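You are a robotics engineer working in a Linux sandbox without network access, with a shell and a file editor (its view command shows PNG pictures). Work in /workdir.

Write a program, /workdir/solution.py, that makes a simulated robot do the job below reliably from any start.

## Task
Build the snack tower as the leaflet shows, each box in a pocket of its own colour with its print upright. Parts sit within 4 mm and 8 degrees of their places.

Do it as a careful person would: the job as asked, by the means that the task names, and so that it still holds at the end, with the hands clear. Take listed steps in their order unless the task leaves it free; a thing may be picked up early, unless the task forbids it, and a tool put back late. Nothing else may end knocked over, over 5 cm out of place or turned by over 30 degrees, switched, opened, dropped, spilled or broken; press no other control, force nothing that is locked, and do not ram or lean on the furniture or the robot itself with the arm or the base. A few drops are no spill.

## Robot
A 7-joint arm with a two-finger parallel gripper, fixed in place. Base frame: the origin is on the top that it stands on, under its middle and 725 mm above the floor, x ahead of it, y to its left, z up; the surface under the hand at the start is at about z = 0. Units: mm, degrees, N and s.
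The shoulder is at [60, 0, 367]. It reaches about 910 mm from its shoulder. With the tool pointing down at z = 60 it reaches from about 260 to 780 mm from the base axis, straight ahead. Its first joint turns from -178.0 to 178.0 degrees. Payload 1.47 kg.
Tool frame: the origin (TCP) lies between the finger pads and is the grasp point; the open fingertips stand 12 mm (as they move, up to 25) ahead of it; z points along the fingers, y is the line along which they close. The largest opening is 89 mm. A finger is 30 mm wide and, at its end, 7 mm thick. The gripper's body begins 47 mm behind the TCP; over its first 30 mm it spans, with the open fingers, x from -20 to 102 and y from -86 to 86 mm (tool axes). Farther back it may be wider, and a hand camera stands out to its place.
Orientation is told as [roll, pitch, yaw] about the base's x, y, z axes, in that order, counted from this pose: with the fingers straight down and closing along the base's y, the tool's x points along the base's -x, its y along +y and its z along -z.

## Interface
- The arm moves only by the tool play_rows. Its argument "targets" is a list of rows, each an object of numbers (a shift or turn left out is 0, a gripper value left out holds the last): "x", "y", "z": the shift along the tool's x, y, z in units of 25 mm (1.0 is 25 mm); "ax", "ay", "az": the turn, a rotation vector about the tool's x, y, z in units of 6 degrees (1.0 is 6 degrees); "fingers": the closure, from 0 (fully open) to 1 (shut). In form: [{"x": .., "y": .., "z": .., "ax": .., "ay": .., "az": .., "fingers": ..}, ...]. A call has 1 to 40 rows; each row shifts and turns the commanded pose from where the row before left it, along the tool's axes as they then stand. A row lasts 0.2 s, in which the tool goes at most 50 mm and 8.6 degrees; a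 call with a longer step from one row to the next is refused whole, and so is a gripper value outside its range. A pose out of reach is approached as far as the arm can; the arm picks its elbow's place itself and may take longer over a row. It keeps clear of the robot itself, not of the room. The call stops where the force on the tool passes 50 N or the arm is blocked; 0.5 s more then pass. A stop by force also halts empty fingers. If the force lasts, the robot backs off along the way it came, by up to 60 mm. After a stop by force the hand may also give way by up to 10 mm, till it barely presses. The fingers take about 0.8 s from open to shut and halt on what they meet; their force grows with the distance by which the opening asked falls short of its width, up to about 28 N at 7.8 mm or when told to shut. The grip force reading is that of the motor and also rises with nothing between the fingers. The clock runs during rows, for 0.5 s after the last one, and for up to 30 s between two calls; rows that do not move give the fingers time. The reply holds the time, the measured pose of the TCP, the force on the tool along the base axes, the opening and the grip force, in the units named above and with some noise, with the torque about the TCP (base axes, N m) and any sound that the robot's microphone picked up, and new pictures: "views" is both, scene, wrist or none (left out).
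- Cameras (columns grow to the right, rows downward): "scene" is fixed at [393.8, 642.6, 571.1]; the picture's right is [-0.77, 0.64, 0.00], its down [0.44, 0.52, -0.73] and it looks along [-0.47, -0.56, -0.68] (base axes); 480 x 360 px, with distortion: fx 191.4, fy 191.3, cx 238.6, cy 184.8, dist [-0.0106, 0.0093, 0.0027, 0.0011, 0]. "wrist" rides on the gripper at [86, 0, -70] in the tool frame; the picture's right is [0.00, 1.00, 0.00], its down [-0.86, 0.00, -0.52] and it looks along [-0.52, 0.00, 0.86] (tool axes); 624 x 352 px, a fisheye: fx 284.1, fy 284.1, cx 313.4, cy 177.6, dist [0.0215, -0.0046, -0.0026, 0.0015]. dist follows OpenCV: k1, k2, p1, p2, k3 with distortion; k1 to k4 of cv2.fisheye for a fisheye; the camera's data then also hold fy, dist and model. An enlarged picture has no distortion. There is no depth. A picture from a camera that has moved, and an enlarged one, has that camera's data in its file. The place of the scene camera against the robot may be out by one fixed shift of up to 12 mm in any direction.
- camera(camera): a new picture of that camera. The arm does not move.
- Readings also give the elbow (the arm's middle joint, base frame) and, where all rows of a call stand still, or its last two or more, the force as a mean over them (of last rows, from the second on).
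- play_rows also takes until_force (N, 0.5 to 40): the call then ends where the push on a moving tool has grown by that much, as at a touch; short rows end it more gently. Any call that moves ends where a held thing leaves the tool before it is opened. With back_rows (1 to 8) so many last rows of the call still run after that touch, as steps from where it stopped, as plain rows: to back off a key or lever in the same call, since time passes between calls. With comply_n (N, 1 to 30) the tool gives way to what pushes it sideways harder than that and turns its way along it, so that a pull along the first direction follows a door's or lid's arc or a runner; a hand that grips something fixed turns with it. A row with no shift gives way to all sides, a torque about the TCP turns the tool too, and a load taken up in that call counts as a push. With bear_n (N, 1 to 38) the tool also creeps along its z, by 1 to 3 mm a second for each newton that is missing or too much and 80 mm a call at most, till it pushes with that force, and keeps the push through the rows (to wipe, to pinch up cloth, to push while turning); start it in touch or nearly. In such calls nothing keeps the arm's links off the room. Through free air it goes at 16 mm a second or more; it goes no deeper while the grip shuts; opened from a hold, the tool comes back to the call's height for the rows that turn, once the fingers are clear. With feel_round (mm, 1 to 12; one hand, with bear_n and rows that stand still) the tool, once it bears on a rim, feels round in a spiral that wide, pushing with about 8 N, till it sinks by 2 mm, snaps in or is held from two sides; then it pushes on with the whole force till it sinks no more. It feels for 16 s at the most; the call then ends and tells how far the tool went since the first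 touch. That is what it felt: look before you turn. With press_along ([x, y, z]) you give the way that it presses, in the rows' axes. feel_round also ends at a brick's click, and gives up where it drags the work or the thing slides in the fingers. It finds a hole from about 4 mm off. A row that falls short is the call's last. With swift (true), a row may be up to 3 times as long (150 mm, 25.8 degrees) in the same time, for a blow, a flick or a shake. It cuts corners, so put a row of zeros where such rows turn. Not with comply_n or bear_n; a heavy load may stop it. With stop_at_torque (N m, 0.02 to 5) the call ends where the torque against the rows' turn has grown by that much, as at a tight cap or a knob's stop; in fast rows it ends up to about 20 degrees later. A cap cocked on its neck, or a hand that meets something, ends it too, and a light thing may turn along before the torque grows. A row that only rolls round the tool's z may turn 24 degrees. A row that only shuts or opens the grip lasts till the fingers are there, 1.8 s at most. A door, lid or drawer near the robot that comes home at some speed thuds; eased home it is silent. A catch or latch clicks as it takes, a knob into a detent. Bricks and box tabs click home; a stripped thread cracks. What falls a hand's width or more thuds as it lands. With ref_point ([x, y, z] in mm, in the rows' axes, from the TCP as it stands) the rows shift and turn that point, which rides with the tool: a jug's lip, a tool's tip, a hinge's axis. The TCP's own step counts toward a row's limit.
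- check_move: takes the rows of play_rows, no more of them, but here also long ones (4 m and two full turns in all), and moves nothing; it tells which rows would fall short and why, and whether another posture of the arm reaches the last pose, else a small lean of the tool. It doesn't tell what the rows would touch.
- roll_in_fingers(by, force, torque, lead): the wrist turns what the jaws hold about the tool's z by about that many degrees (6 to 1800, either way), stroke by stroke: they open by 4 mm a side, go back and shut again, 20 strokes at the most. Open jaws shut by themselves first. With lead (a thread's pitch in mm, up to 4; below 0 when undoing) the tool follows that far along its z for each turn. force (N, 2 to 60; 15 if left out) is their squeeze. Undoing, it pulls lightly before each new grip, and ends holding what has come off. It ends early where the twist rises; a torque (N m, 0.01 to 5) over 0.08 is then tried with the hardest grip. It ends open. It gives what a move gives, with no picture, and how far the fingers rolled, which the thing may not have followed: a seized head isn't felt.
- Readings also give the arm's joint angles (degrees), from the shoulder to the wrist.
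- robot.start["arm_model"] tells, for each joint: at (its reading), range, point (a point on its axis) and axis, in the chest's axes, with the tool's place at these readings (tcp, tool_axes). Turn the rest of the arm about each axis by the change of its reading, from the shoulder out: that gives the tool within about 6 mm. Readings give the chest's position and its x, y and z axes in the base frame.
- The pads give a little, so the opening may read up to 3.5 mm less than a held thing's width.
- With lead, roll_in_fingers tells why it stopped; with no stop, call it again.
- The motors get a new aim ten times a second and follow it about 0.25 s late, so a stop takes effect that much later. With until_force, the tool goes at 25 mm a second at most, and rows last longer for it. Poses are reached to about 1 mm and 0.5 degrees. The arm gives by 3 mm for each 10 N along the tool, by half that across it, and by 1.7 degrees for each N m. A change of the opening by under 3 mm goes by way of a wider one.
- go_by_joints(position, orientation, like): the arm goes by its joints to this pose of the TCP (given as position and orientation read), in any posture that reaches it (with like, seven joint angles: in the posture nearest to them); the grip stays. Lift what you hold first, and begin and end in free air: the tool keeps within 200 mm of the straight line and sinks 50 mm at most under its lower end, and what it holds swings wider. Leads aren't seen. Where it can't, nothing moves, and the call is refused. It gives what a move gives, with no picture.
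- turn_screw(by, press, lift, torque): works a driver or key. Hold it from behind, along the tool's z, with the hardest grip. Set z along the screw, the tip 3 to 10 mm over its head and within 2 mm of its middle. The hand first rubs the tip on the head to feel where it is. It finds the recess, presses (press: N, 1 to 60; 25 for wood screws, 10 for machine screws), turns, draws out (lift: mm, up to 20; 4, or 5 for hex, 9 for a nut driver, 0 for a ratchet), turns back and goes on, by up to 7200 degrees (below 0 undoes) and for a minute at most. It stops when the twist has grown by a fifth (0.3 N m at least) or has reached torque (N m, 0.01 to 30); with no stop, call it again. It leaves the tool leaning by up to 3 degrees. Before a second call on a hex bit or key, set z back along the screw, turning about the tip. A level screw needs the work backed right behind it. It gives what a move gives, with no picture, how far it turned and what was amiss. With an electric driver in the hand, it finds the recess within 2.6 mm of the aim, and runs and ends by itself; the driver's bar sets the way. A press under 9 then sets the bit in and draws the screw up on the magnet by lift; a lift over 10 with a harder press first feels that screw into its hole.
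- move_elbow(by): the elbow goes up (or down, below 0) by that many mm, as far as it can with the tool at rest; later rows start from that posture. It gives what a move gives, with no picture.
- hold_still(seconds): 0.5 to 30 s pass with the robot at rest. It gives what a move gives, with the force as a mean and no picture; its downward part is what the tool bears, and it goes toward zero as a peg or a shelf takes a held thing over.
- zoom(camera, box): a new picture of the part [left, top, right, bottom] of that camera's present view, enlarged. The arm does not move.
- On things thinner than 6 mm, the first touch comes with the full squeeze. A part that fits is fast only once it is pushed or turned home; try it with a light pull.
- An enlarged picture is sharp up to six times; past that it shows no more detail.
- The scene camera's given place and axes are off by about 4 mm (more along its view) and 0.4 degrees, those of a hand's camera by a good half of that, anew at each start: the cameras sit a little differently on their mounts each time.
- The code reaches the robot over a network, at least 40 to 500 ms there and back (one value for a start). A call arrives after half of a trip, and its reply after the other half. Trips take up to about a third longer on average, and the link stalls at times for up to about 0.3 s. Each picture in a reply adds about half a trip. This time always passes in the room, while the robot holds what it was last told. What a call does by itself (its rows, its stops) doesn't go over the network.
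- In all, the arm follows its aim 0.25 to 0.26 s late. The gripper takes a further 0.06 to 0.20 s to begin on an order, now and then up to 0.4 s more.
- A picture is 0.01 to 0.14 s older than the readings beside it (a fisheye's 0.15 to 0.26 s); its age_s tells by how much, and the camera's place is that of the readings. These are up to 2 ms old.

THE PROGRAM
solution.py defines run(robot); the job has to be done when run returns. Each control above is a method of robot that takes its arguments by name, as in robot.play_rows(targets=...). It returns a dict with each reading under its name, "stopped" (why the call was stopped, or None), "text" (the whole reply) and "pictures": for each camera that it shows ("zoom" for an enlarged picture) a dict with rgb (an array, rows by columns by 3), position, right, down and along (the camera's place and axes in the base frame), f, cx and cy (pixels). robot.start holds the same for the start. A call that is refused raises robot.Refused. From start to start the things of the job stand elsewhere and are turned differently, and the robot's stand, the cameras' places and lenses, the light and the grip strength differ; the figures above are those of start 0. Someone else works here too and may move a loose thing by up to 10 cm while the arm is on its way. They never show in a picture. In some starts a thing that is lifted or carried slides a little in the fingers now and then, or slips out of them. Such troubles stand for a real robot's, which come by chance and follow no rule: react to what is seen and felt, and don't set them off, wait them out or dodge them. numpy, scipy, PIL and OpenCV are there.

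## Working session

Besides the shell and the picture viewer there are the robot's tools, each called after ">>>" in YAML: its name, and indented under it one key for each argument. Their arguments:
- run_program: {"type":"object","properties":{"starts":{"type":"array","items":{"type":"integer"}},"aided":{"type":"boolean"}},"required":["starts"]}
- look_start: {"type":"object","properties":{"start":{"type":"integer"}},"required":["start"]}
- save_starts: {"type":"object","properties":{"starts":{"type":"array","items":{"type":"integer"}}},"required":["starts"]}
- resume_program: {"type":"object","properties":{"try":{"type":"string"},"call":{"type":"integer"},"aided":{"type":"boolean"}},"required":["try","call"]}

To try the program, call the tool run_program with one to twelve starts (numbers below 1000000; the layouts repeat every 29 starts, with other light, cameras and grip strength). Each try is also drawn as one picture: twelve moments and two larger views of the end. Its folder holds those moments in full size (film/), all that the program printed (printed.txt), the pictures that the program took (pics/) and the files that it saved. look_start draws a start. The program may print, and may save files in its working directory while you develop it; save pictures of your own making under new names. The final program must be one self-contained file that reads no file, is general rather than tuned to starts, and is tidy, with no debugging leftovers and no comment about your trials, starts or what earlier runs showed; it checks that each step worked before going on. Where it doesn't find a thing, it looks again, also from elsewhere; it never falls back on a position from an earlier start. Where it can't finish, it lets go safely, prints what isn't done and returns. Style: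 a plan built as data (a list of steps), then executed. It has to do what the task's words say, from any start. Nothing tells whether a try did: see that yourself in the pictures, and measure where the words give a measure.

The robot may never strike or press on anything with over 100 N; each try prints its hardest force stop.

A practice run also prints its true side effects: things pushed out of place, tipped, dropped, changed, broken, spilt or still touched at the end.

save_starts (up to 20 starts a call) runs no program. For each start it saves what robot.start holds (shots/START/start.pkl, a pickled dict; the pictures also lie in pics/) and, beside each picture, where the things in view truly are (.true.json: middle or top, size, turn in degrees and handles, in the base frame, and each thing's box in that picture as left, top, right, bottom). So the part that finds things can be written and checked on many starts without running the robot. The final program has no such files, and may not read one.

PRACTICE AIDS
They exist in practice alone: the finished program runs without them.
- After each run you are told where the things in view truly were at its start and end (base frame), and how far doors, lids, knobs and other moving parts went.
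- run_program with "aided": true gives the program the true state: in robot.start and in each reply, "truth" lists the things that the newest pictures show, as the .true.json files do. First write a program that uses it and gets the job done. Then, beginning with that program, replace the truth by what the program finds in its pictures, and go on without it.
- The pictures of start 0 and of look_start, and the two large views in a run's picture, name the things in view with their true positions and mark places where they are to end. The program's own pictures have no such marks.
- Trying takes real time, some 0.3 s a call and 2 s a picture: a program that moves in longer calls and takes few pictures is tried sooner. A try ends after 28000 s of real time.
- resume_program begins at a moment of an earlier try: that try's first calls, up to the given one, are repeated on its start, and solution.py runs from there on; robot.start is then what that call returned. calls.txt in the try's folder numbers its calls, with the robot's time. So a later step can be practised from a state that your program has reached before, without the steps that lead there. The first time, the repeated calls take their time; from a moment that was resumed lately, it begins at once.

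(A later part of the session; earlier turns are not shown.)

```bash
cd /workdir && cat src/p1* src/p2* src/p3*
```

```text
"""Builds the snack tower.

The program keeps a model of the table and of everything on it, fitted to
pictures from the hand's camera. PLAN lists the leaflet's steps. Each step
finds its part, plans a grasp that also suits the part's seat, measures how
the part lies in the fingers, puts it in, and looks whether it sits there.
Units: mm, N; angles are in degrees except joint angles, which are radians.
"""
import time
from collections import namedtuple
from dataclasses import dataclass
from functools import lru_cache
from itertools import product

import cv2
import numpy as np
from scipy import ndimage
from scipy.linalg import block_diag
from scipy.spatial.transform import Rotation

# ---------------------------------------------------------------- geometry

UP = np.array([0.0, 0.0, 1.0])


def shift(x=0.0, y=0.0, z=0.0):
    pose = np.eye(4)
    pose[:3, 3] = x, y, z
    return pose


def twist(rotvec, offset=(0, 0, 0)):
    """The pose with this rotation vector (radians) and this origin."""
    pose = shift(*offset)
    pose[:3, :3] = cv2.Rodrigues(np.asarray(rotvec, float))[0]
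    return pose


def turn(axis, degrees):
    return twist(np.radians(degrees) * np.eye(3)["xyz".index(axis)])


def inverse(pose):
    return np.linalg.inv(pose)


def carry(pose, points):
    """Points moved by a pose, or by each pose of a stack."""
    return points @ np.swapaxes(pose[..., :3, :3], -1, -2) + pose[..., None, :3, 3]


def rotvec_of(pose):
    return Rotation.from_matrix(pose[..., :3, :3]).as_rotvec()


def norm(vectors):
    return np.sqrt((np.asarray(vectors) ** 2).sum(-1))


def unit(vectors):
    return vectors / (norm(vectors)[..., None] + 1e-12)


def apart(a, b):
    """Distance and angle between two poses."""
    return norm(a[..., :3, 3] - b[..., :3, 3]), np.degrees(norm(rotvec_of(inverse(a) @ b)))


def within(a, b, mm, degrees):
    distance, angle = apart(a, b)
    return (distance < mm) & (angle < degrees)


def between(a, b, share):
    pose = a @ twist(rotvec_of(inverse(a) @ b) * share)
    pose[:3, 3] = a[:3, 3] + share * (b[:3, 3] - a[:3, 3])
    return pose


def tilt_of(pose):
    return np.degrees(np.arccos(np.clip(pose[..., 2, 2], -1, 1)))


def yaw_of(pose):
    return np.degrees(np.arctan2(pose[..., 1, 0], pose[..., 0, 0]))


def roll_pitch_yaw(pose):
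    yaw = yaw_of(pose)
    rest = turn("z", -yaw) @ pose
    return [float(angle) for angle in (*np.degrees(np.arctan2([-rest[1, 2], -rest[2, 0]], [rest[1, 1], rest[0, 0]])), yaw)]


def steps(low, high, pitch):
    """Evenly spread values from low to high, at most a pitch apart."""
    return np.linspace(low, high, int(np.ceil((high - low) / pitch - 1e-6)) + 1)


def lattice(*axes):
    return np.stack(np.meshgrid(*axes, indexing="ij"), -1).reshape(-1, len(axes))


# A block or an elliptic cylinder round its z axis; bore is the half size of a hole along z.
Solid = namedtuple("Solid", "pose half bore round colour")


def block(colour, width, depth, z0, z1, at=np.eye(4), bore=(0, 0), is_round=False):
    return Solid(at @ shift(z=(z0 + z1) / 2), np.array([width, depth, z1 - z0]) / 2,
                 np.array(bore) / 2, is_round, colour)


def cylinder(colour, diameter, z0, z1, at=np.eye(4), bore=0):
    return block(colour, diameter, diameter, z0, z1, at, (bore, bore), True)


def placed(solids, pose):
    return [solid._replace(pose=pose @ solid.pose) for solid in solids]


def outline_distance(solid, half, x, y):
    if solid.round:
        return (np.hypot(x / half[0], y / half[1]) - 1) * min(half[:2])
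    x, y = np.abs(x) - half[0], np.abs(y) - half[1]
    return np.hypot(np.maximum(x, 0), np.maximum(y, 0)) + np.minimum(np.maximum(x, y), 0)


def distance_to(solid, points):
    local = (points - solid.pose[:3, 3]) @ solid.pose[:3, :3]
    x, y, z = local[..., 0], local[..., 1], np.abs(local[..., 2]) - solid.half[2]
    side = outline_distance(solid, solid.half, x, y)
    if solid.bore[0]:
        side = np.maximum(side, -outline_distance(solid, solid.bore, x, y))
    return np.hypot(np.maximum(side, 0), np.maximum(z, 0)) + np.minimum(np.maximum(side, z), 0)


def clearance(solids, centres, radii, enough=40.0):
    """For each set of spheres (centres: sets x spheres x 3), its least gap to the solids."""
    gaps = np.full(len(centres), float(enough))
    if len(centres):
        low, high = centres.min(1), centres.max(1)
        middle, spread = (low + high) / 2, norm(high - low) / 2 + radii.max()
        for solid in solids:
            near = np.flatnonzero(distance_to(solid, middle) - spread < gaps)
            if len(near):
                gaps[near] = np.minimum(gaps[near], (distance_to(solid, centres[near]) - radii).min(1))
    return gaps


def slab_span(start, way, half):
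    way = np.where(np.abs(way) < 1e-9, 1e-9, way)
    a, b = (-half - start) / way, (half - start) / way
    return np.minimum(a, b), np.maximum(a, b)


def outline_span(solid, half, start, ways):
    if not solid.round:
        (x0, x1), (y0, y1) = (slab_span(start[k], ways[:, k], half[k]) for k in (0, 1))
        return np.maximum(x0, y0), np.minimum(x1, y1)
    start, ways = start[:2] / half[:2], ways[:, :2] / half[:2]
    a, b = (ways ** 2).sum(1) + 1e-15, ways @ start
    square = b * b - a * (start @ start - 1)
    root = np.sign(square) * np.sqrt(np.abs(square))
    return (-b - root) / a, (-b + root) / a


def cast(solids, origin, ways):
    """How far each ray goes and which solid it meets first (-1: none)."""
    depth, index = np.full(len(ways), np.inf), np.full(len(ways), -1)
    for k, solid in enumerate(solids):
        offset = solid.pose[:3, 3] - origin
        radius, far = norm(solid.half), norm(offset)
        cone = np.sqrt(far ** 2 - radius ** 2) if far > radius else -np.inf
        rays = np.flatnonzero(ways @ offset > cone)
        if not len(rays):
            continue
        start, local = -offset @ solid.pose[:3, :3], ways[rays] @ solid.pose[:3, :3]
        (a, b), (z0, z1) = outline_span(solid, solid.half, start, local), slab_span(start[2], local[:, 2], solid.half[2])
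        a, b = np.maximum(a, z0), np.minimum(b, z1)
        if solid.bore[0]:
            c, d = outline_span(solid, solid.bore, start, local)
            a = np.where((c < a) & (a < d), d, a)
        hit = (a < b) & (a > 0) & (a < depth[rays])
        depth[rays[hit]], index[rays[hit]] = a[hit], k
    return depth, index


def edges_of(solid, eye, pitch):
    """Points along a solid's edges, as seen from the eye, and the edges' directions there."""
    points, tangents = [], []

    def line(a, b):
        a, b = np.array(a), np.array(b)
        count = max(1, int(norm(b - a) / pitch))
        points.append(a + np.outer((np.arange(count) + 0.5) / count, b - a))
        tangents.append(np.tile(unit(b - a), (count, 1)))

    top = solid.half[2]
    for half in [solid.half[:2]] + [solid.bore] * bool(solid.bore[0]):
        if solid.round:
            angle = np.linspace(0, 2 * np.pi, max(8, int(np.pi * half.sum() / pitch)), endpoint=False)
            for z in (-top, top):
                points.append(np.c_[half[0] * np.cos(angle), half[1] * np.sin(angle), 0 * angle + z])
                tangents.append(unit(np.c_[-half[0] * np.sin(angle), half[1] * np.cos(angle), 0 * angle]))
            seen = ((eye - solid.pose[:3, 3]) @ solid.pose[:3, :3])[:2] / half
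            spread = np.arccos(min(1.0, 1 / (norm(seen) + 1e-9)))
            uprights = [half * (np.cos(a), np.sin(a)) for a in np.arctan2(seen[1], seen[0]) + np.array([-spread, spread])]
        else:
            uprights = [half * sign for sign in ((1, 1), (-1, 1), (-1, -1), (1, -1))]
            for z, k in product((-top, top), range(4)):
                line((*uprights[k - 1], z), (*uprights[k], z))
        for corner in uprights:
            line((*corner, -top), (*corner, top))
    return carry(solid.pose, np.vstack(points)), np.vstack(tangents) @ solid.pose[:3, :3].T


def skin_of(solid, pitch):
    """Patches that cover a solid: their middles, and their normals scaled by their areas."""
    def middles(half):
        count = int(np.ceil(2 * half / pitch))
        return ((np.arange(count) + 0.5) / count * 2 - 1) * half

    points, faces, top = [], [], solid.half[2]
    for half, outward in [(solid.half[:2], 1)] + [(solid.bore, -1)] * bool(solid.bore[0]):
        if solid.round:
            angle = np.linspace(0, 2 * np.pi, max(6, int(np.pi * half.sum() / pitch)), endpoint=False)
            corners = half * np.c_[np.cos(angle), np.sin(angle)]
        else:
            ends = half * np.array([(1, 1), (-1, 1), (-1, -1), (1, -1)])
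            corners = np.vstack([np.linspace(a, b, int(np.ceil(norm(b - a) / pitch)), endpoint=False)
                                 for a, b in zip(ends, np.roll(ends, -1, 0))])
        sides, zero = np.roll(corners, -1, 0) - corners, np.zeros(len(corners))
        levels = middles(top)
        for z in levels:
            points.append(np.c_[corners + sides / 2, zero + z])
            faces.append(np.c_[sides[:, 1], -sides[:, 0], zero] * outward * 2 * top / len(levels))
    if solid.bore[0]:
        lid = (corners + sides / 2) * (1 + solid.half[:2] / solid.bore) / 2
    else:
        lid = lattice(middles(solid.half[0]), middles(solid.half[1]))
        lid = lid[outline_distance(solid, solid.half, *lid.T) < 0]
    area = (np.pi if solid.round else 4) * (solid.half[:2].prod() - solid.bore.prod())
    for side in (-1, 1):
        points.append(np.c_[lid, np.full(len(lid), side * top)])
        faces.append(np.tile(side * area / len(lid) * UP, (len(lid), 1)))
    return carry(solid.pose, np.vstack(points)), np.vstack(faces) @ solid.pose[:3, :3].T


def lowest(solids):
    """The height of the solids' lowest point."""
    def drop(solid):
        reach = np.abs(solid.pose[2, :3]) * solid.half
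        return reach[2] + (norm(reach[:2]) if solid.round else reach[:2].sum())
    return min(solid.pose[2, 3] - drop(solid) for solid in solids)


def spheres_of(blocks, bead=10.0):
    """Spheres that fill the blocks, each a little larger than would just fit; beads fill out the edges of thick ones."""
    centres, radii = [], []
    for solid in blocks:
        radius = solid.half.min()
        groups = [(lattice(*(steps(radius - h, h - radius, 1.5 * radius) for h in solid.half)), 1.1 * radius)]
        if radius > 1.5 * bead:
            beads = lattice(*(steps(bead - h, h - bead, 3 * bead) for h in solid.half))
            groups.append((beads[(np.abs(beads) > solid.half - bead - 0.01).sum(1) > 1], bead))
        for points, size in groups:
            centres.append(carry(solid.pose, points))
            radii.append(np.full(len(points), size))
    return np.vstack(centres), np.concatenate(radii)


# ---------------------------------------------------------------- the things

DARK, WHITE, TAN, RED, BLUE, GREEN, PINK, PURPLE, HAND = range(9)


@dataclass(eq=False)
class Kind:
    name: str
    colour: int
    solids: list        # its shape, in a frame whose z is up when it stands
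    half: np.ndarray    # half its overall size
    fold: int           # so many turns about its z look alike
    rests: list         # the ways in which it lies still, upright first


UPRIGHT = [np.eye(4)]
ROUNDING = 1.4       # of the boxes' edges
BOARD_TOP = 8.0
BASE_FLOOR, TIER_FLOOR = 12.0, 8.0
SHOULDER = 84.0      # from the post's foot to where the tier rests
STEM_SEAT = 36.0     # from the tier's underside to the bottom of the hole in its hub


def pocket_pose(angle, radius):
    return turn("z", angle) @ shift(radius) @ turn("z", 90)


BASE_POCKETS = [pocket_pose(45 * k, 68.2) for k in range(8)]
TIER_POCKETS = [pocket_pose(90 * k, 51.1) for k in range(4)]


def box_kind(name, colour, width, height):
    return Kind(name, colour, [block(colour, width, 18, 0, height)], np.array([width, 18, height]) / 2, 2,
                UPRIGHT + [turn("x", 90), turn("y", 90)])


RED_BOX = box_kind("red wafer box", RED, 40, 80)
BLUE_BOX = box_kind("blue wafer box", BLUE, 40, 80)
GREEN_BOX = box_kind("green mint box", GREEN, 36, 56)
BOXES = (RED_BOX, BLUE_BOX, GREEN_BOX)

BASE = Kind("tower base", PINK,
            [cylinder(TAN, 200, 0, 11.5), cylinder(PINK, 182.4, 11.5, 38, bore=176.7),
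             block(WHITE, 37, 37, 11.5, 29.6, bore=(27.8, 27.8))]
            + [block((RED, BLUE)[k % 2], 48, 25.8, 11.5, 33.6, at, (42.8, 20.4)) for k, at in enumerate(BASE_POCKETS)],
            np.array([100, 100, 19.0]), 4, UPRIGHT)
POST = Kind("centre post", WHITE,
            [cylinder(WHITE, 42, 20.4, 84.3), block(WHITE, 24, 24, 0, 20.4), block(WHITE, 18, 18, 84.3, 97)],
            np.array([21, 21, 50.0]), 4, UPRIGHT + [turn("x", 90) @ turn("z", roll) for roll in (0, 30, 60)])
TIER = Kind("upper tier", PINK,
            [cylinder(TAN, 150, 0, 7.5), cylinder(PINK, 143.6, 7.5, 28, bore=138), cylinder(WHITE, 40, 7.5, 58, bore=7)]
            + [block(GREEN, 43.8, 25.9, 7.5, 24.2, at, (38.4, 20.2)) for at in TIER_POCKETS],
            np.array([75, 75, 29.0]), 4, UPRIGHT)
FLOWER = Kind("flower topper", PURPLE,
              [block(PURPLE, 34, 19.7, -1.5, 1.5, turn("z", 60 * k) @ shift(15, 0, 56) @ turn("y", -42), is_round=True)
               for k in range(6)] + [cylinder(GREEN, 5.8, 0, 52), cylinder(TAN, 15.6, 54, 61.6)],
              np.array([29, 26, 35.0]), 6, UPRIGHT + [turn("x", 70), turn("x", 180)])
LEAFLET = Kind("leaflet", WHITE,
               [block(WHITE, 297, 420, -3, 0, shift(-96, 0, 2) @ turn("y", -62) @ shift(148.5)),
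                block(WHITE, 190, 420, 0, 3), block(HAND, 60, 300, 3, 200, shift(55))],
               np.array([96, 210, 132.0]), 1, UPRIGHT)


def board_kind(name, fittings):
    return Kind(name, TAN, [block(TAN, 260, 270, 0, BOARD_TOP)] + fittings, np.array([130, 135, 10.0]), 1, UPRIGHT)


WAFER_BOARD = board_kind("wafer board", [
    block(TAN, *size, BOARD_TOP, 20, shift(x, y), np.subtract(size, 8))
    for x, y in lattice([-86, 0, 86], [-88, 0, 88]) for size in [(36, 52) if x * y < 0 else (30, 52)]])
MINT_BOARD = board_kind("mint board", [block(TAN, 30, 48, BOARD_TOP, 20, shift(-93, y), (22, 40)) for y in (-102, -34, 34, 102)]
                        + [cylinder(TAN, 20, BOARD_TOP, 34, shift(40, 92), 7)])

# The table's frame has its x toward the back wall. A second wall stands at its right end,
# and a bench with other work on it adjoins its left end. The arm stays near the table's front.
TABLE_HALF = np.array([400.0, 625.0])
ROOM = [block(DARK, 4000, 4000, -200, 0),
        block(WHITE, 400, 4000, 0, 1600, shift(595)), block(WHITE, 4000, 400, 0, 1600, shift(0, -820)),
        block(HAND, 400, 4000, 0, 1600, shift(-1100)), block(HAND, 700, 600, 0, 90, shift(50, 985)), block(HAND, 300, 600, 0, 290, shift(290, 1100))]


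class Thing:
    def __init__(self, kind, pose):
        self.kind, self.pose = kind, pose
        self.carrier = None     # the part of the tower that it sits in
        self.views = []         # pictures that show it where it is
        self.leans = False      # it doesn't lie flat on the ground
< truncated lines 358-433 >
...(0, gap / 2, finger_tip(gap))) * (1, side, 1)
                      for gap in (opening, max(opening - SPARE, 0)) for side in (-1, 1)])
    return np.vstack([centres, tips]), np.r_[radii, np.ones(len(tips))]


def hand_gaps(solids, poses, opening, load=None):
    """The least gap that the hand, and the points of what it holds, leave in each pose."""
    centres, radii = hand_spheres(opening)
    if load is not None:
        centres, radii = np.vstack([centres, load]), np.r_[radii, np.ones(len(load))]
    return clearance(solids + STAND + COLUMN, carry(poses, centres), radii)


def pieces(start, goal, pitch):
    """The poses that cut a straight way into rows."""
    distance, angle = apart(start, goal)
    count = max(1, int(np.ceil(max(distance / pitch, angle / 7))))
    return [between(start, goal, (k + 1) / count) for k in range(count)]


class Chain:
    """The arm's kinematics. Every method takes stacks of postures or poses."""
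    LINK_RADII = np.array([50, 52, 58, 68, 58, 58, 60, 64, 82, 70, 70, 70])

    def __init__(self, start):
        model = start["arm_model"]
        chest = np.round(start["chest position"])
        self.at = np.radians(model["at"])
        self.low, self.high = np.radians(model["range"]).T
        self.points, self.axes = np.array(model["point"]) + chest, unit(np.array(model["axis"], float))
        self.tool = shift(*(model["tcp"] + chest))
        self.tool[:3, :3] = Rotation.from_matrix(np.array(model["tool_axes"]).T).as_matrix()
        self.cross = np.array([np.cross(np.eye(3), axis) for axis in self.axes])

    def forward(self, q):
        """The tool's poses, and a point and the direction of each joint's axis."""
        angle = (q - self.at)[..., None, None]
        turns = np.eye(3) + np.sin(angle) * self.cross + (1 - np.cos(angle)) * (self.cross @ self.cross)
        pose = np.tile(np.eye(4), (len(q), 1, 1))
        rot, origin = pose[:, :3, :3], pose[:, :3, 3]
        points, axes = np.empty((2, len(q), 7, 3))
        for k in range(7):
            points[:, k], axes[:, k] = rot @ self.points[k] + origin, rot @ self.axes[k]
            rot = rot @ turns[:, k]
            origin = points[:, k] - rot @ self.points[k]
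        pose[:, :3, :3], pose[:, :3, 3] = rot, origin
        return pose @ self.tool, points, axes

    def jacobian(self, q):
        pose, points, axes = self.forward(q)
        moves = np.cross(axes, pose[:, None, :3, 3] - points) / 300
        return pose, np.concatenate([moves, axes], 2).transpose(0, 2, 1)

    def solve(self, goals, q, rounds=30):
        """Postures that reach the goals, found from q with little swivel of the elbow."""
        q, active = np.array(q, float), np.arange(len(q))
        ease = np.array([1, 1, 0.03, 1, 1, 1, 50])
        for _ in range(rounds):
            pose, jac = self.jacobian(q[active])
            error = np.c_[(goals[active, :3, 3] - pose[:, :3, 3]) / 300, np.cross(pose[:, :3, 2], goals[active, :3, 2])]
            eased = jac * ease
            step = eased.transpose(0, 2, 1) @ np.linalg.solve(eased @ jac.transpose(0, 2, 1) + 4e-4 * np.eye(6), error[..., None])
            step = step[..., 0] / np.maximum(1, np.abs(step[:, :6, 0]).max(1, keepdims=True) / 0.5)
            q[active, :6] = np.clip(q[active] + step, self.low + 0.04, self.high - 0.04)[:, :6]
            active = active[norm(error) > 5e-4]
            if not len(active):
                break
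        pose = self.forward(q)[0]
        roll = np.arctan2((goals[:, :3, 0] * pose[:, :3, 1]).sum(1), (goals[:, :3, 0] * pose[:, :3, 0]).sum(1))
        q[:, 6] = (q[:, 6] + roll + np.pi) % (2 * np.pi) - np.pi
        reached = (norm(goals[:, :3, 3] - pose[:, :3, 3]) < 0.5) & (norm(goals[:, :3, 2] - pose[:, :3, 2]) < 0.004)
        return q, reached & (np.abs(q[:, 6]) < self.high[6] - 0.1)

    def postures(self, goals, widely=False):
        """Postures for the goals, with the index of the goal that each reaches."""
        wrist = goals[:, :3, 3] - 200 * goals[:, :3, 2] - self.points[0]
        bearing = np.arctan2(wrist[:, 1], wrist[:, 0])
        seeds = [(0, 0, 0, 2.0, bend, 0.8, 0) for bend in (0, 1.5, -1.5)]
        if widely:
            seeds += [(-swivel, lean, swivel, 2.2, bend, 0.8, 0) for swivel in (-1.2, -0.6, 0.6, 1.2)
                      for lean in (-0.5, 0.6) for bend in (1.2, -1.2)]
            seeds += [(np.pi, -0.6, swivel, 2.0, bend, 0.8, 0) for swivel in (-2.6, 2.6) for bend in (1.2, -1.2)]
        which = np.repeat(np.arange(len(goals)), len(seeds))
        q = np.tile(np.array(seeds, float), (len(goals), 1))
        q[:, 0] = (q[:, 0] + bearing[which] + np.pi) % (2 * np.pi) - np.pi
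        q, reached = self.solve(goals[which], q)
        keep = np.flatnonzero(reached)
        keep = keep[np.unique(np.c_[which[keep], np.round(q[keep, :6] / 0.4)], axis=0, return_index=True)[1]]
        return q[keep], which[keep]

    def strain(self, q):
        """A cost for postures that are twisted, close to a limit, close to singular or have the elbow behind the pole."""
        room = np.minimum(q - self.low, self.high - q)
        weakest = np.linalg.svd(self.jacobian(q)[1], compute_uv=False)[:, -1]
        return (0.5 * np.abs(q[:, 2]) + 0.3 * np.abs(q[:, 4]) + 6 * np.maximum(0.25 - room, 0).sum(1)
                + 8 * np.maximum(0.25 - weakest, 0) + np.clip((-60 - self.forward(q)[1][:, 3, 0]) / 15, 0, 4))

    def links(self, q):
        """The middles of spheres that cover the arm, from the flange back."""
        pose, points, axes = self.forward(q)
        tcp, way, wrist = pose[:, :3, 3], pose[:, :3, 2], points[:, 5]
        centres = ([tcp - back * way for back in (180, 215, 255)]
                   + [wrist - back * axes[:, 4] for back in (0, 70, 140, 210, 280)] + [points[:, 3]]
                   + [points[:, 1] + share * (points[:, 3] - points[:, 1]) for share in (0.75, 0.5, 0.25)])
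        return np.stack(centres, 1)


class Arm:
    """Moves the robot and keeps track of the pose that it was last told."""

    def __init__(self, robot):
        self.robot, self.chain = robot, Chain(robot.start)
        self.read(robot.start)
        self.opening, self.random = OPEN, np.random.default_rng(0)

    def read(self, reply, aim=None):
        self.reply = reply
        self.pose = shift(*reply["position"])
        self.pose[:3, :3] = Rotation.from_euler("xyz", reply["orientation"], degrees=True).as_matrix() @ DOWN[:3, :3]
        self.q, self.width = np.radians(reply["joint angles"]), reply["width"]
        on_aim = aim is not None and not reply["stopped"] and within(aim, self.pose, 5, 2.5)
        self.aim = aim if on_aim else self.pose
        return on_aim

    def follow(self, poses, **options):
        """Goes through poses that lie a row apart; tells whether it got to the last."""
        for first in range(0, len(poses), 40):
            part = [self.aim, *poses[first:first + 40]]
            moves = [inverse(a) @ b for a, b in zip(part, part[1:])]
            rows = [dict(zip(("x", "y", "z", "ax", "ay", "az"),
                             np.r_[move[:3, 3] / 25, np.degrees(rotvec_of(move)) / 6].tolist())) for move in moves]
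            if not self.read(self.robot.play_rows(targets=rows, **options), part[-1]):
                return False
        return True

    def line(self, goal, pitch=40.0, **options):
        """Goes straight to the goal; tells whether it got there."""
        return self.follow(pieces(self.aim, goal, pitch), **options)

    def settle(self, goal):
        """Takes out what is left between the measured pose and the goal."""
        for _ in range(3):
            if within(self.pose, goal, 0.5, 0.35):
                break
            self.line(self.aim @ inverse(self.pose) @ goal)

    def fingers(self, opening):
        closure = float(np.clip(1 - opening / OPEN, 0, 1))
        self.read(self.robot.play_rows(targets=[{"fingers": closure}]), self.aim)
        self.opening = opening

    def swing(self, q):
        """Goes to a posture by the joints, in hops that keep close to straight lines."""
        start = self.q
        path = start + np.linspace(0, 1, 25)[:, None] * (q - start)
        poses = self.chain.forward(path)[0]
        tcp, first = poses[:, :3, 3], 0
        while first < len(path) - 1:
            last = len(path) - 1
            while last > first + 1:
                part = tcp[first:last + 1]
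                if (norm(part - np.linspace(part[0], part[-1], len(part))).max() < 130
                        and part[:, 2].min() > min(part[0, 2], part[-1, 2]) - 30):
                    break
                last -= 1
            first = self.hop(path, poses, first, last)

    def hop(self, path, poses, first, last):
        """Goes along the path to the last place or, if the robot refuses that, to a nearer one; returns the place."""
        try:
            arrived = self.read(self.robot.go_by_joints(
                position=poses[last, :3, 3].tolist(), orientation=roll_pitch_yaw(poses[last] @ DOWN),
                like=np.degrees(path[last]).tolist()), poses[last])
        except self.robot.Refused:
            if last > first + 2:
                return self.hop(path, poses, first, (first + last) // 2)
            arrived = self.line(poses[last], 30)
        if not arrived:
            raise Trouble(self.reply["stopped"] or "the arm fell short")
        return last

    def gaps(self, solids, q, opening, load=None):
        """The least gap that the arm, the hand and what it holds leave in each posture."""
        return np.minimum(hand_gaps(solids, self.chain.forward(q)[0], opening, load), self.link_gaps(solids, q))

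    def link_gaps(self, solids, q):
        links, radii = self.chain.links(q), self.chain.LINK_RADII
        return np.minimum(clearance(solids + STAND, links, radii) + 5, clearance(COLUMN, links[:, :5], radii[:5]) + 15)

    def travel(self, zones, goal, load=None, risk=None):
        way = Router(self, zones, goal, load, risk).find()
        if way is None:
            raise Trouble("no clear way")
        for q in way[1:]:
            self.swing(q)


class Router:
    """Finds postures that lead the arm, with the points of its load, clear of everything to a goal.

    zones: lists of solids; close to its ends, the way may be as near to a zone as that end is.
    risk: gives a price for each of the places that the load passes.
    """
    MARGIN = 18

    def __init__(self, arm, zones, goal, load, risk):
        self.arm, self.chain, self.zones, self.load, self.risk = arm, arm.chain, zones, load, risk
        self.ends, self.random = np.array([arm.q, goal]), arm.random
        self.tight = [arm.gaps(zone, self.ends, arm.opening, load) - 2 for zone in zones]

    @staticmethod
    def samples(starts, stops):
        shares = np.linspace(0, 1, 4 + int(np.abs(stops - starts).max() / 0.05))
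        return shares, (starts[:, None] + shares[:, None] * (stops - starts)[:, None]).reshape(-1, 7)

    def clear_share(self, starts, stops):
        """How much of each straight way is clear."""
        shares, q = self.samples(starts, stops)
        clear = ((q > self.chain.low) & (q < self.chain.high)).all(1)
        for zone, tight in zip(self.zones, self.tight):
            needed = np.minimum(self.MARGIN, (tight + 40 * np.abs(q[:, None] - self.ends).max(2)).min(1))
            clear &= self.arm.gaps(zone, q, self.arm.opening, self.load) >= needed
        return shares[np.maximum(clear.reshape(len(starts), -1).cumprod(1).sum(1) - 1, 0)]

    def prices(self, starts, stops):
        starts, stops = np.broadcast_arrays(np.atleast_2d(starts), stops)
        lengths = norm(stops - starts)
        if not self.risk:
            return lengths
        places = carry(self.chain.forward(self.samples(starts, stops)[1])[0], self.load.mean(0)[None])[:, 0]
        return lengths * (1 + self.risk(places).reshape(len(starts), -1).mean(1))

    def is_clear(self, *way):
        return (self.clear_share(np.array(way[:-1]), np.array(way[1:])) == 1).all()

    def improved(self, way):
        """The way with its bends moved or left out, where that is cheaper and stays clear."""
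        if self.risk and len(way) < 5:
            way = [q for a, b in zip(way, way[1:]) for q in np.linspace(a, b, 4 // (len(way) - 1) + 1)[:-1]] + way[-1:]
        for age in range(8):
            for k in range(len(way) - 2, 0, -1):
                before, bend, after = way[k - 1:k + 2]
                flatter = bend + self.random.uniform(0, 1, (12, 7)) ** 2 * (np.clip(bend, *np.sort([before, after], 0)) - bend)
                aside = self.random.normal(0, 0.2, (24, 3)) @ np.linalg.pinv(self.chain.jacobian(bend[None])[1][0], 0.05)[:, :3].T
                bends = np.vstack([bend, flatter, bend + aside])
                prices = self.prices(before, bends) + self.prices(bends, after)
                if (age > 3 or not self.risk) and self.prices(before, after)[0] < prices.min() + 0.5 and self.is_clear(before, after):
                    del way[k]
                    continue
                cheaper = [j for j in np.argsort(prices)[:12] if prices[j] < prices[0]]
                way[k] = next((bends[j] for j in cheaper if self.is_clear(before, bends[j], after)), bend)
        return way

    def find(self, rounds=60):
        """The way, or None. Clear ways grow from both ends till two meet."""
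        ends, random = self.ends, self.random
        lifts = np.array([shift(x, y, z) for z in (60, 130, 220) for x, y in ((0, 0), (-60, 0), (0, 60), (0, -60))])
        trees, tried = [[[q]] for q in ends], set()
        for age in range(rounds):
            tips = [np.array([way[-1] for way in tree]) for tree in trees]
            lengths = [np.array([norm(np.diff(way, axis=0)).sum() for way in tree]) for tree in trees]
            costs = norm(tips[0][:, None] - tips[1]) + (lengths[0][:, None] + lengths[1]) / max(age, 1)
            pairs = [pair for pair in zip(*np.unravel_index(np.argsort(costs, None)[:1000], costs.shape)) if pair not in tried][:16]
            tried.update(pairs)
            for i, j in pairs:
                if self.is_clear(tips[0][i], tips[1][j]):
                    return self.improved(trees[0][i] + trees[1][j][::-1])
            for tree, own in zip(trees, tips):
                aims = ends[0] + random.uniform(0, 1, (24, 1)) * (ends[1] - ends[0]) + random.normal(0, min(0.3 + 0.04 * age, 1.5), (24, 7))
                if age == 0:
                    aims[:len(lifts)] = self.chain.solve(lifts @ self.chain.forward(own)[0], np.tile(own, (len(lifts), 1)))[0]
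                nearest = norm(aims[:, None] - own).argmin(1)
                moves = np.clip(aims, self.chain.low + 0.1, self.chain.high - 0.1) - own[nearest]
                moves /= np.maximum(1, np.abs(moves).max(1, keepdims=True))
                shares = self.clear_share(own[nearest], own[nearest] + moves)
                tree += [tree[k] + [own[k] + share * move] for k, move, share in zip(nearest, moves, shares) if share > 0.15]
        return None
```

```bash
cd /workdir && sed -n 78,111p src/p2*; sed -n 1,60p src/p3*
```

```text
        block(WHITE, 400, 4000, 0, 1600, shift(595)), block(WHITE, 4000, 400, 0, 1600, shift(0, -820)),
        block(HAND, 400, 4000, 0, 1600, shift(-1100)), block(HAND, 700, 600, 0, 90, shift(50, 985)), block(HAND, 300, 600, 0, 290, shift(290, 1100))]


class Thing:
    def __init__(self, kind, pose):
        self.kind, self.pose = kind, pose
        self.carrier = None     # the part of the tower that it sits in
        self.views = []         # pictures that show it where it is
        self.leans = False      # it doesn't lie flat on the ground
        self.failures = 0       # attempts to move it that came to nothing

    @property
    def solids(self):
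        return placed(self.kind.solids, self.pose)

    @property
    def middle(self):
        return (self.pose @ shift(z=self.kind.half[2]))[:3, 3]


def twins(kind, pose):
    """All the poses in which the thing looks as it does in this one."""
    return [pose @ turn("z", 360 * k / kind.fold) for k in range(kind.fold)]


def nearest_twin(kind, pose, like):
    return min(twins(kind, pose), key=lambda twin: apart(twin, like)[1])


def end_for_end(kind, pose):
    return pose @ shift(z=2 * kind.half[2]) @ turn("y", 180)


# ---------------------------------------------------------------- the robot

OPEN = 88.7
SPARE = 14.0      # the open fingers stand this much wider than what they are to take
DOWN = np.diag([-1.0, 1.0, -1.0, 1.0])     # the tool's pose at orientation zero
PAD_CORNERS = lattice([-14, 14], [1, 6], [-1])

STAND = [block(DARK, 270, 345, 68, 100, shift(5, 42.5)),
         cylinder(DARK, 200, 0, 68),
         cylinder(DARK, 56, 100, 1600, shift(-100, 170)),
         cylinder(DARK, 84, 100, 122, shift(-100, 170))]
COLUMN = [cylinder(WHITE, 130, 100, 430, shift(60, 0))]


class Trouble(Exception):
    """Something did not go as planned."""


def gape(width):
    """How far the fingers open for a thing of this width."""
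    return np.minimum(width + SPARE, OPEN)


def finger_tip(opening):
    """How far the fingertips stand ahead of the TCP; the fingers swing on 55 mm links."""
    return np.sqrt(55 ** 2 - (opening / 2 - 9) ** 2) - 29.9


def finger_solids(opening):
    """Each finger, and the two links that bend out from it to the knuckle and back to the palm."""
    half, tip, shut = opening / 2, finger_tip(opening), OPEN - opening
    solids = []
    for side in (-1, 1):
        solids += [block(HAND, width, outer - inner, tip - back, tip - front, shift(y=side * (half + (inner + outer) / 2)))
                   for width, inner, outer, front, back in ((30, 0, 7, 0, 40), (22, 1, 13, 10, 44), (30, 3, 24, 36, 60))]
        knuckle = np.array([0, side * (half + 36 + 0.14 * shut), tip - 80 + 0.2 * shut])
        for end in ((0, side * (half + 16), tip - 50), (0, side * 44, knuckle[2] - 16)):
            way = end - knuckle
            at = shift(*knuckle) @ turn("x", np.degrees(np.arctan2(-way[1], way[2])))
            solids.append(block(HAND, 20, 17, -8.5, norm(way) + 8.5, at))
    return solids


PALM = [block(HAND, 44, 108, -92, -47), block(HAND, 66, 108, -160, -88), block(HAND, 28, 44, -132, -82, shift(-45)),
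        block(HAND, 38, 32, -102, -63, shift(91)), block(HAND, 50, 20, -125, -92, shift(58))]     # the last two: the camera


@lru_cache(maxsize=None)
def hand_spheres(opening):
    """Spheres that cover the hand, and the fingertips as they stand once they have closed a little."""
    centres, radii = spheres_of(finger_solids(opening) + PALM)
    tips = np.vstack([(PAD_CORNERS + (0, gap / 2, finger_tip(gap))) * (1, side, 1)
                      for gap in (opening, max(opening - SPARE, 0)) for side in (-1, 1)])
    return np.vstack([centres, tips]), np.r_[radii, np.ones(len(tips))]


def hand_gaps(solids, poses, opening, load=None):
    """The least gap that the hand, and the points of what it holds, leave in each pose."""
    centres, radii = hand_spheres(opening)
    if load is not None:
```

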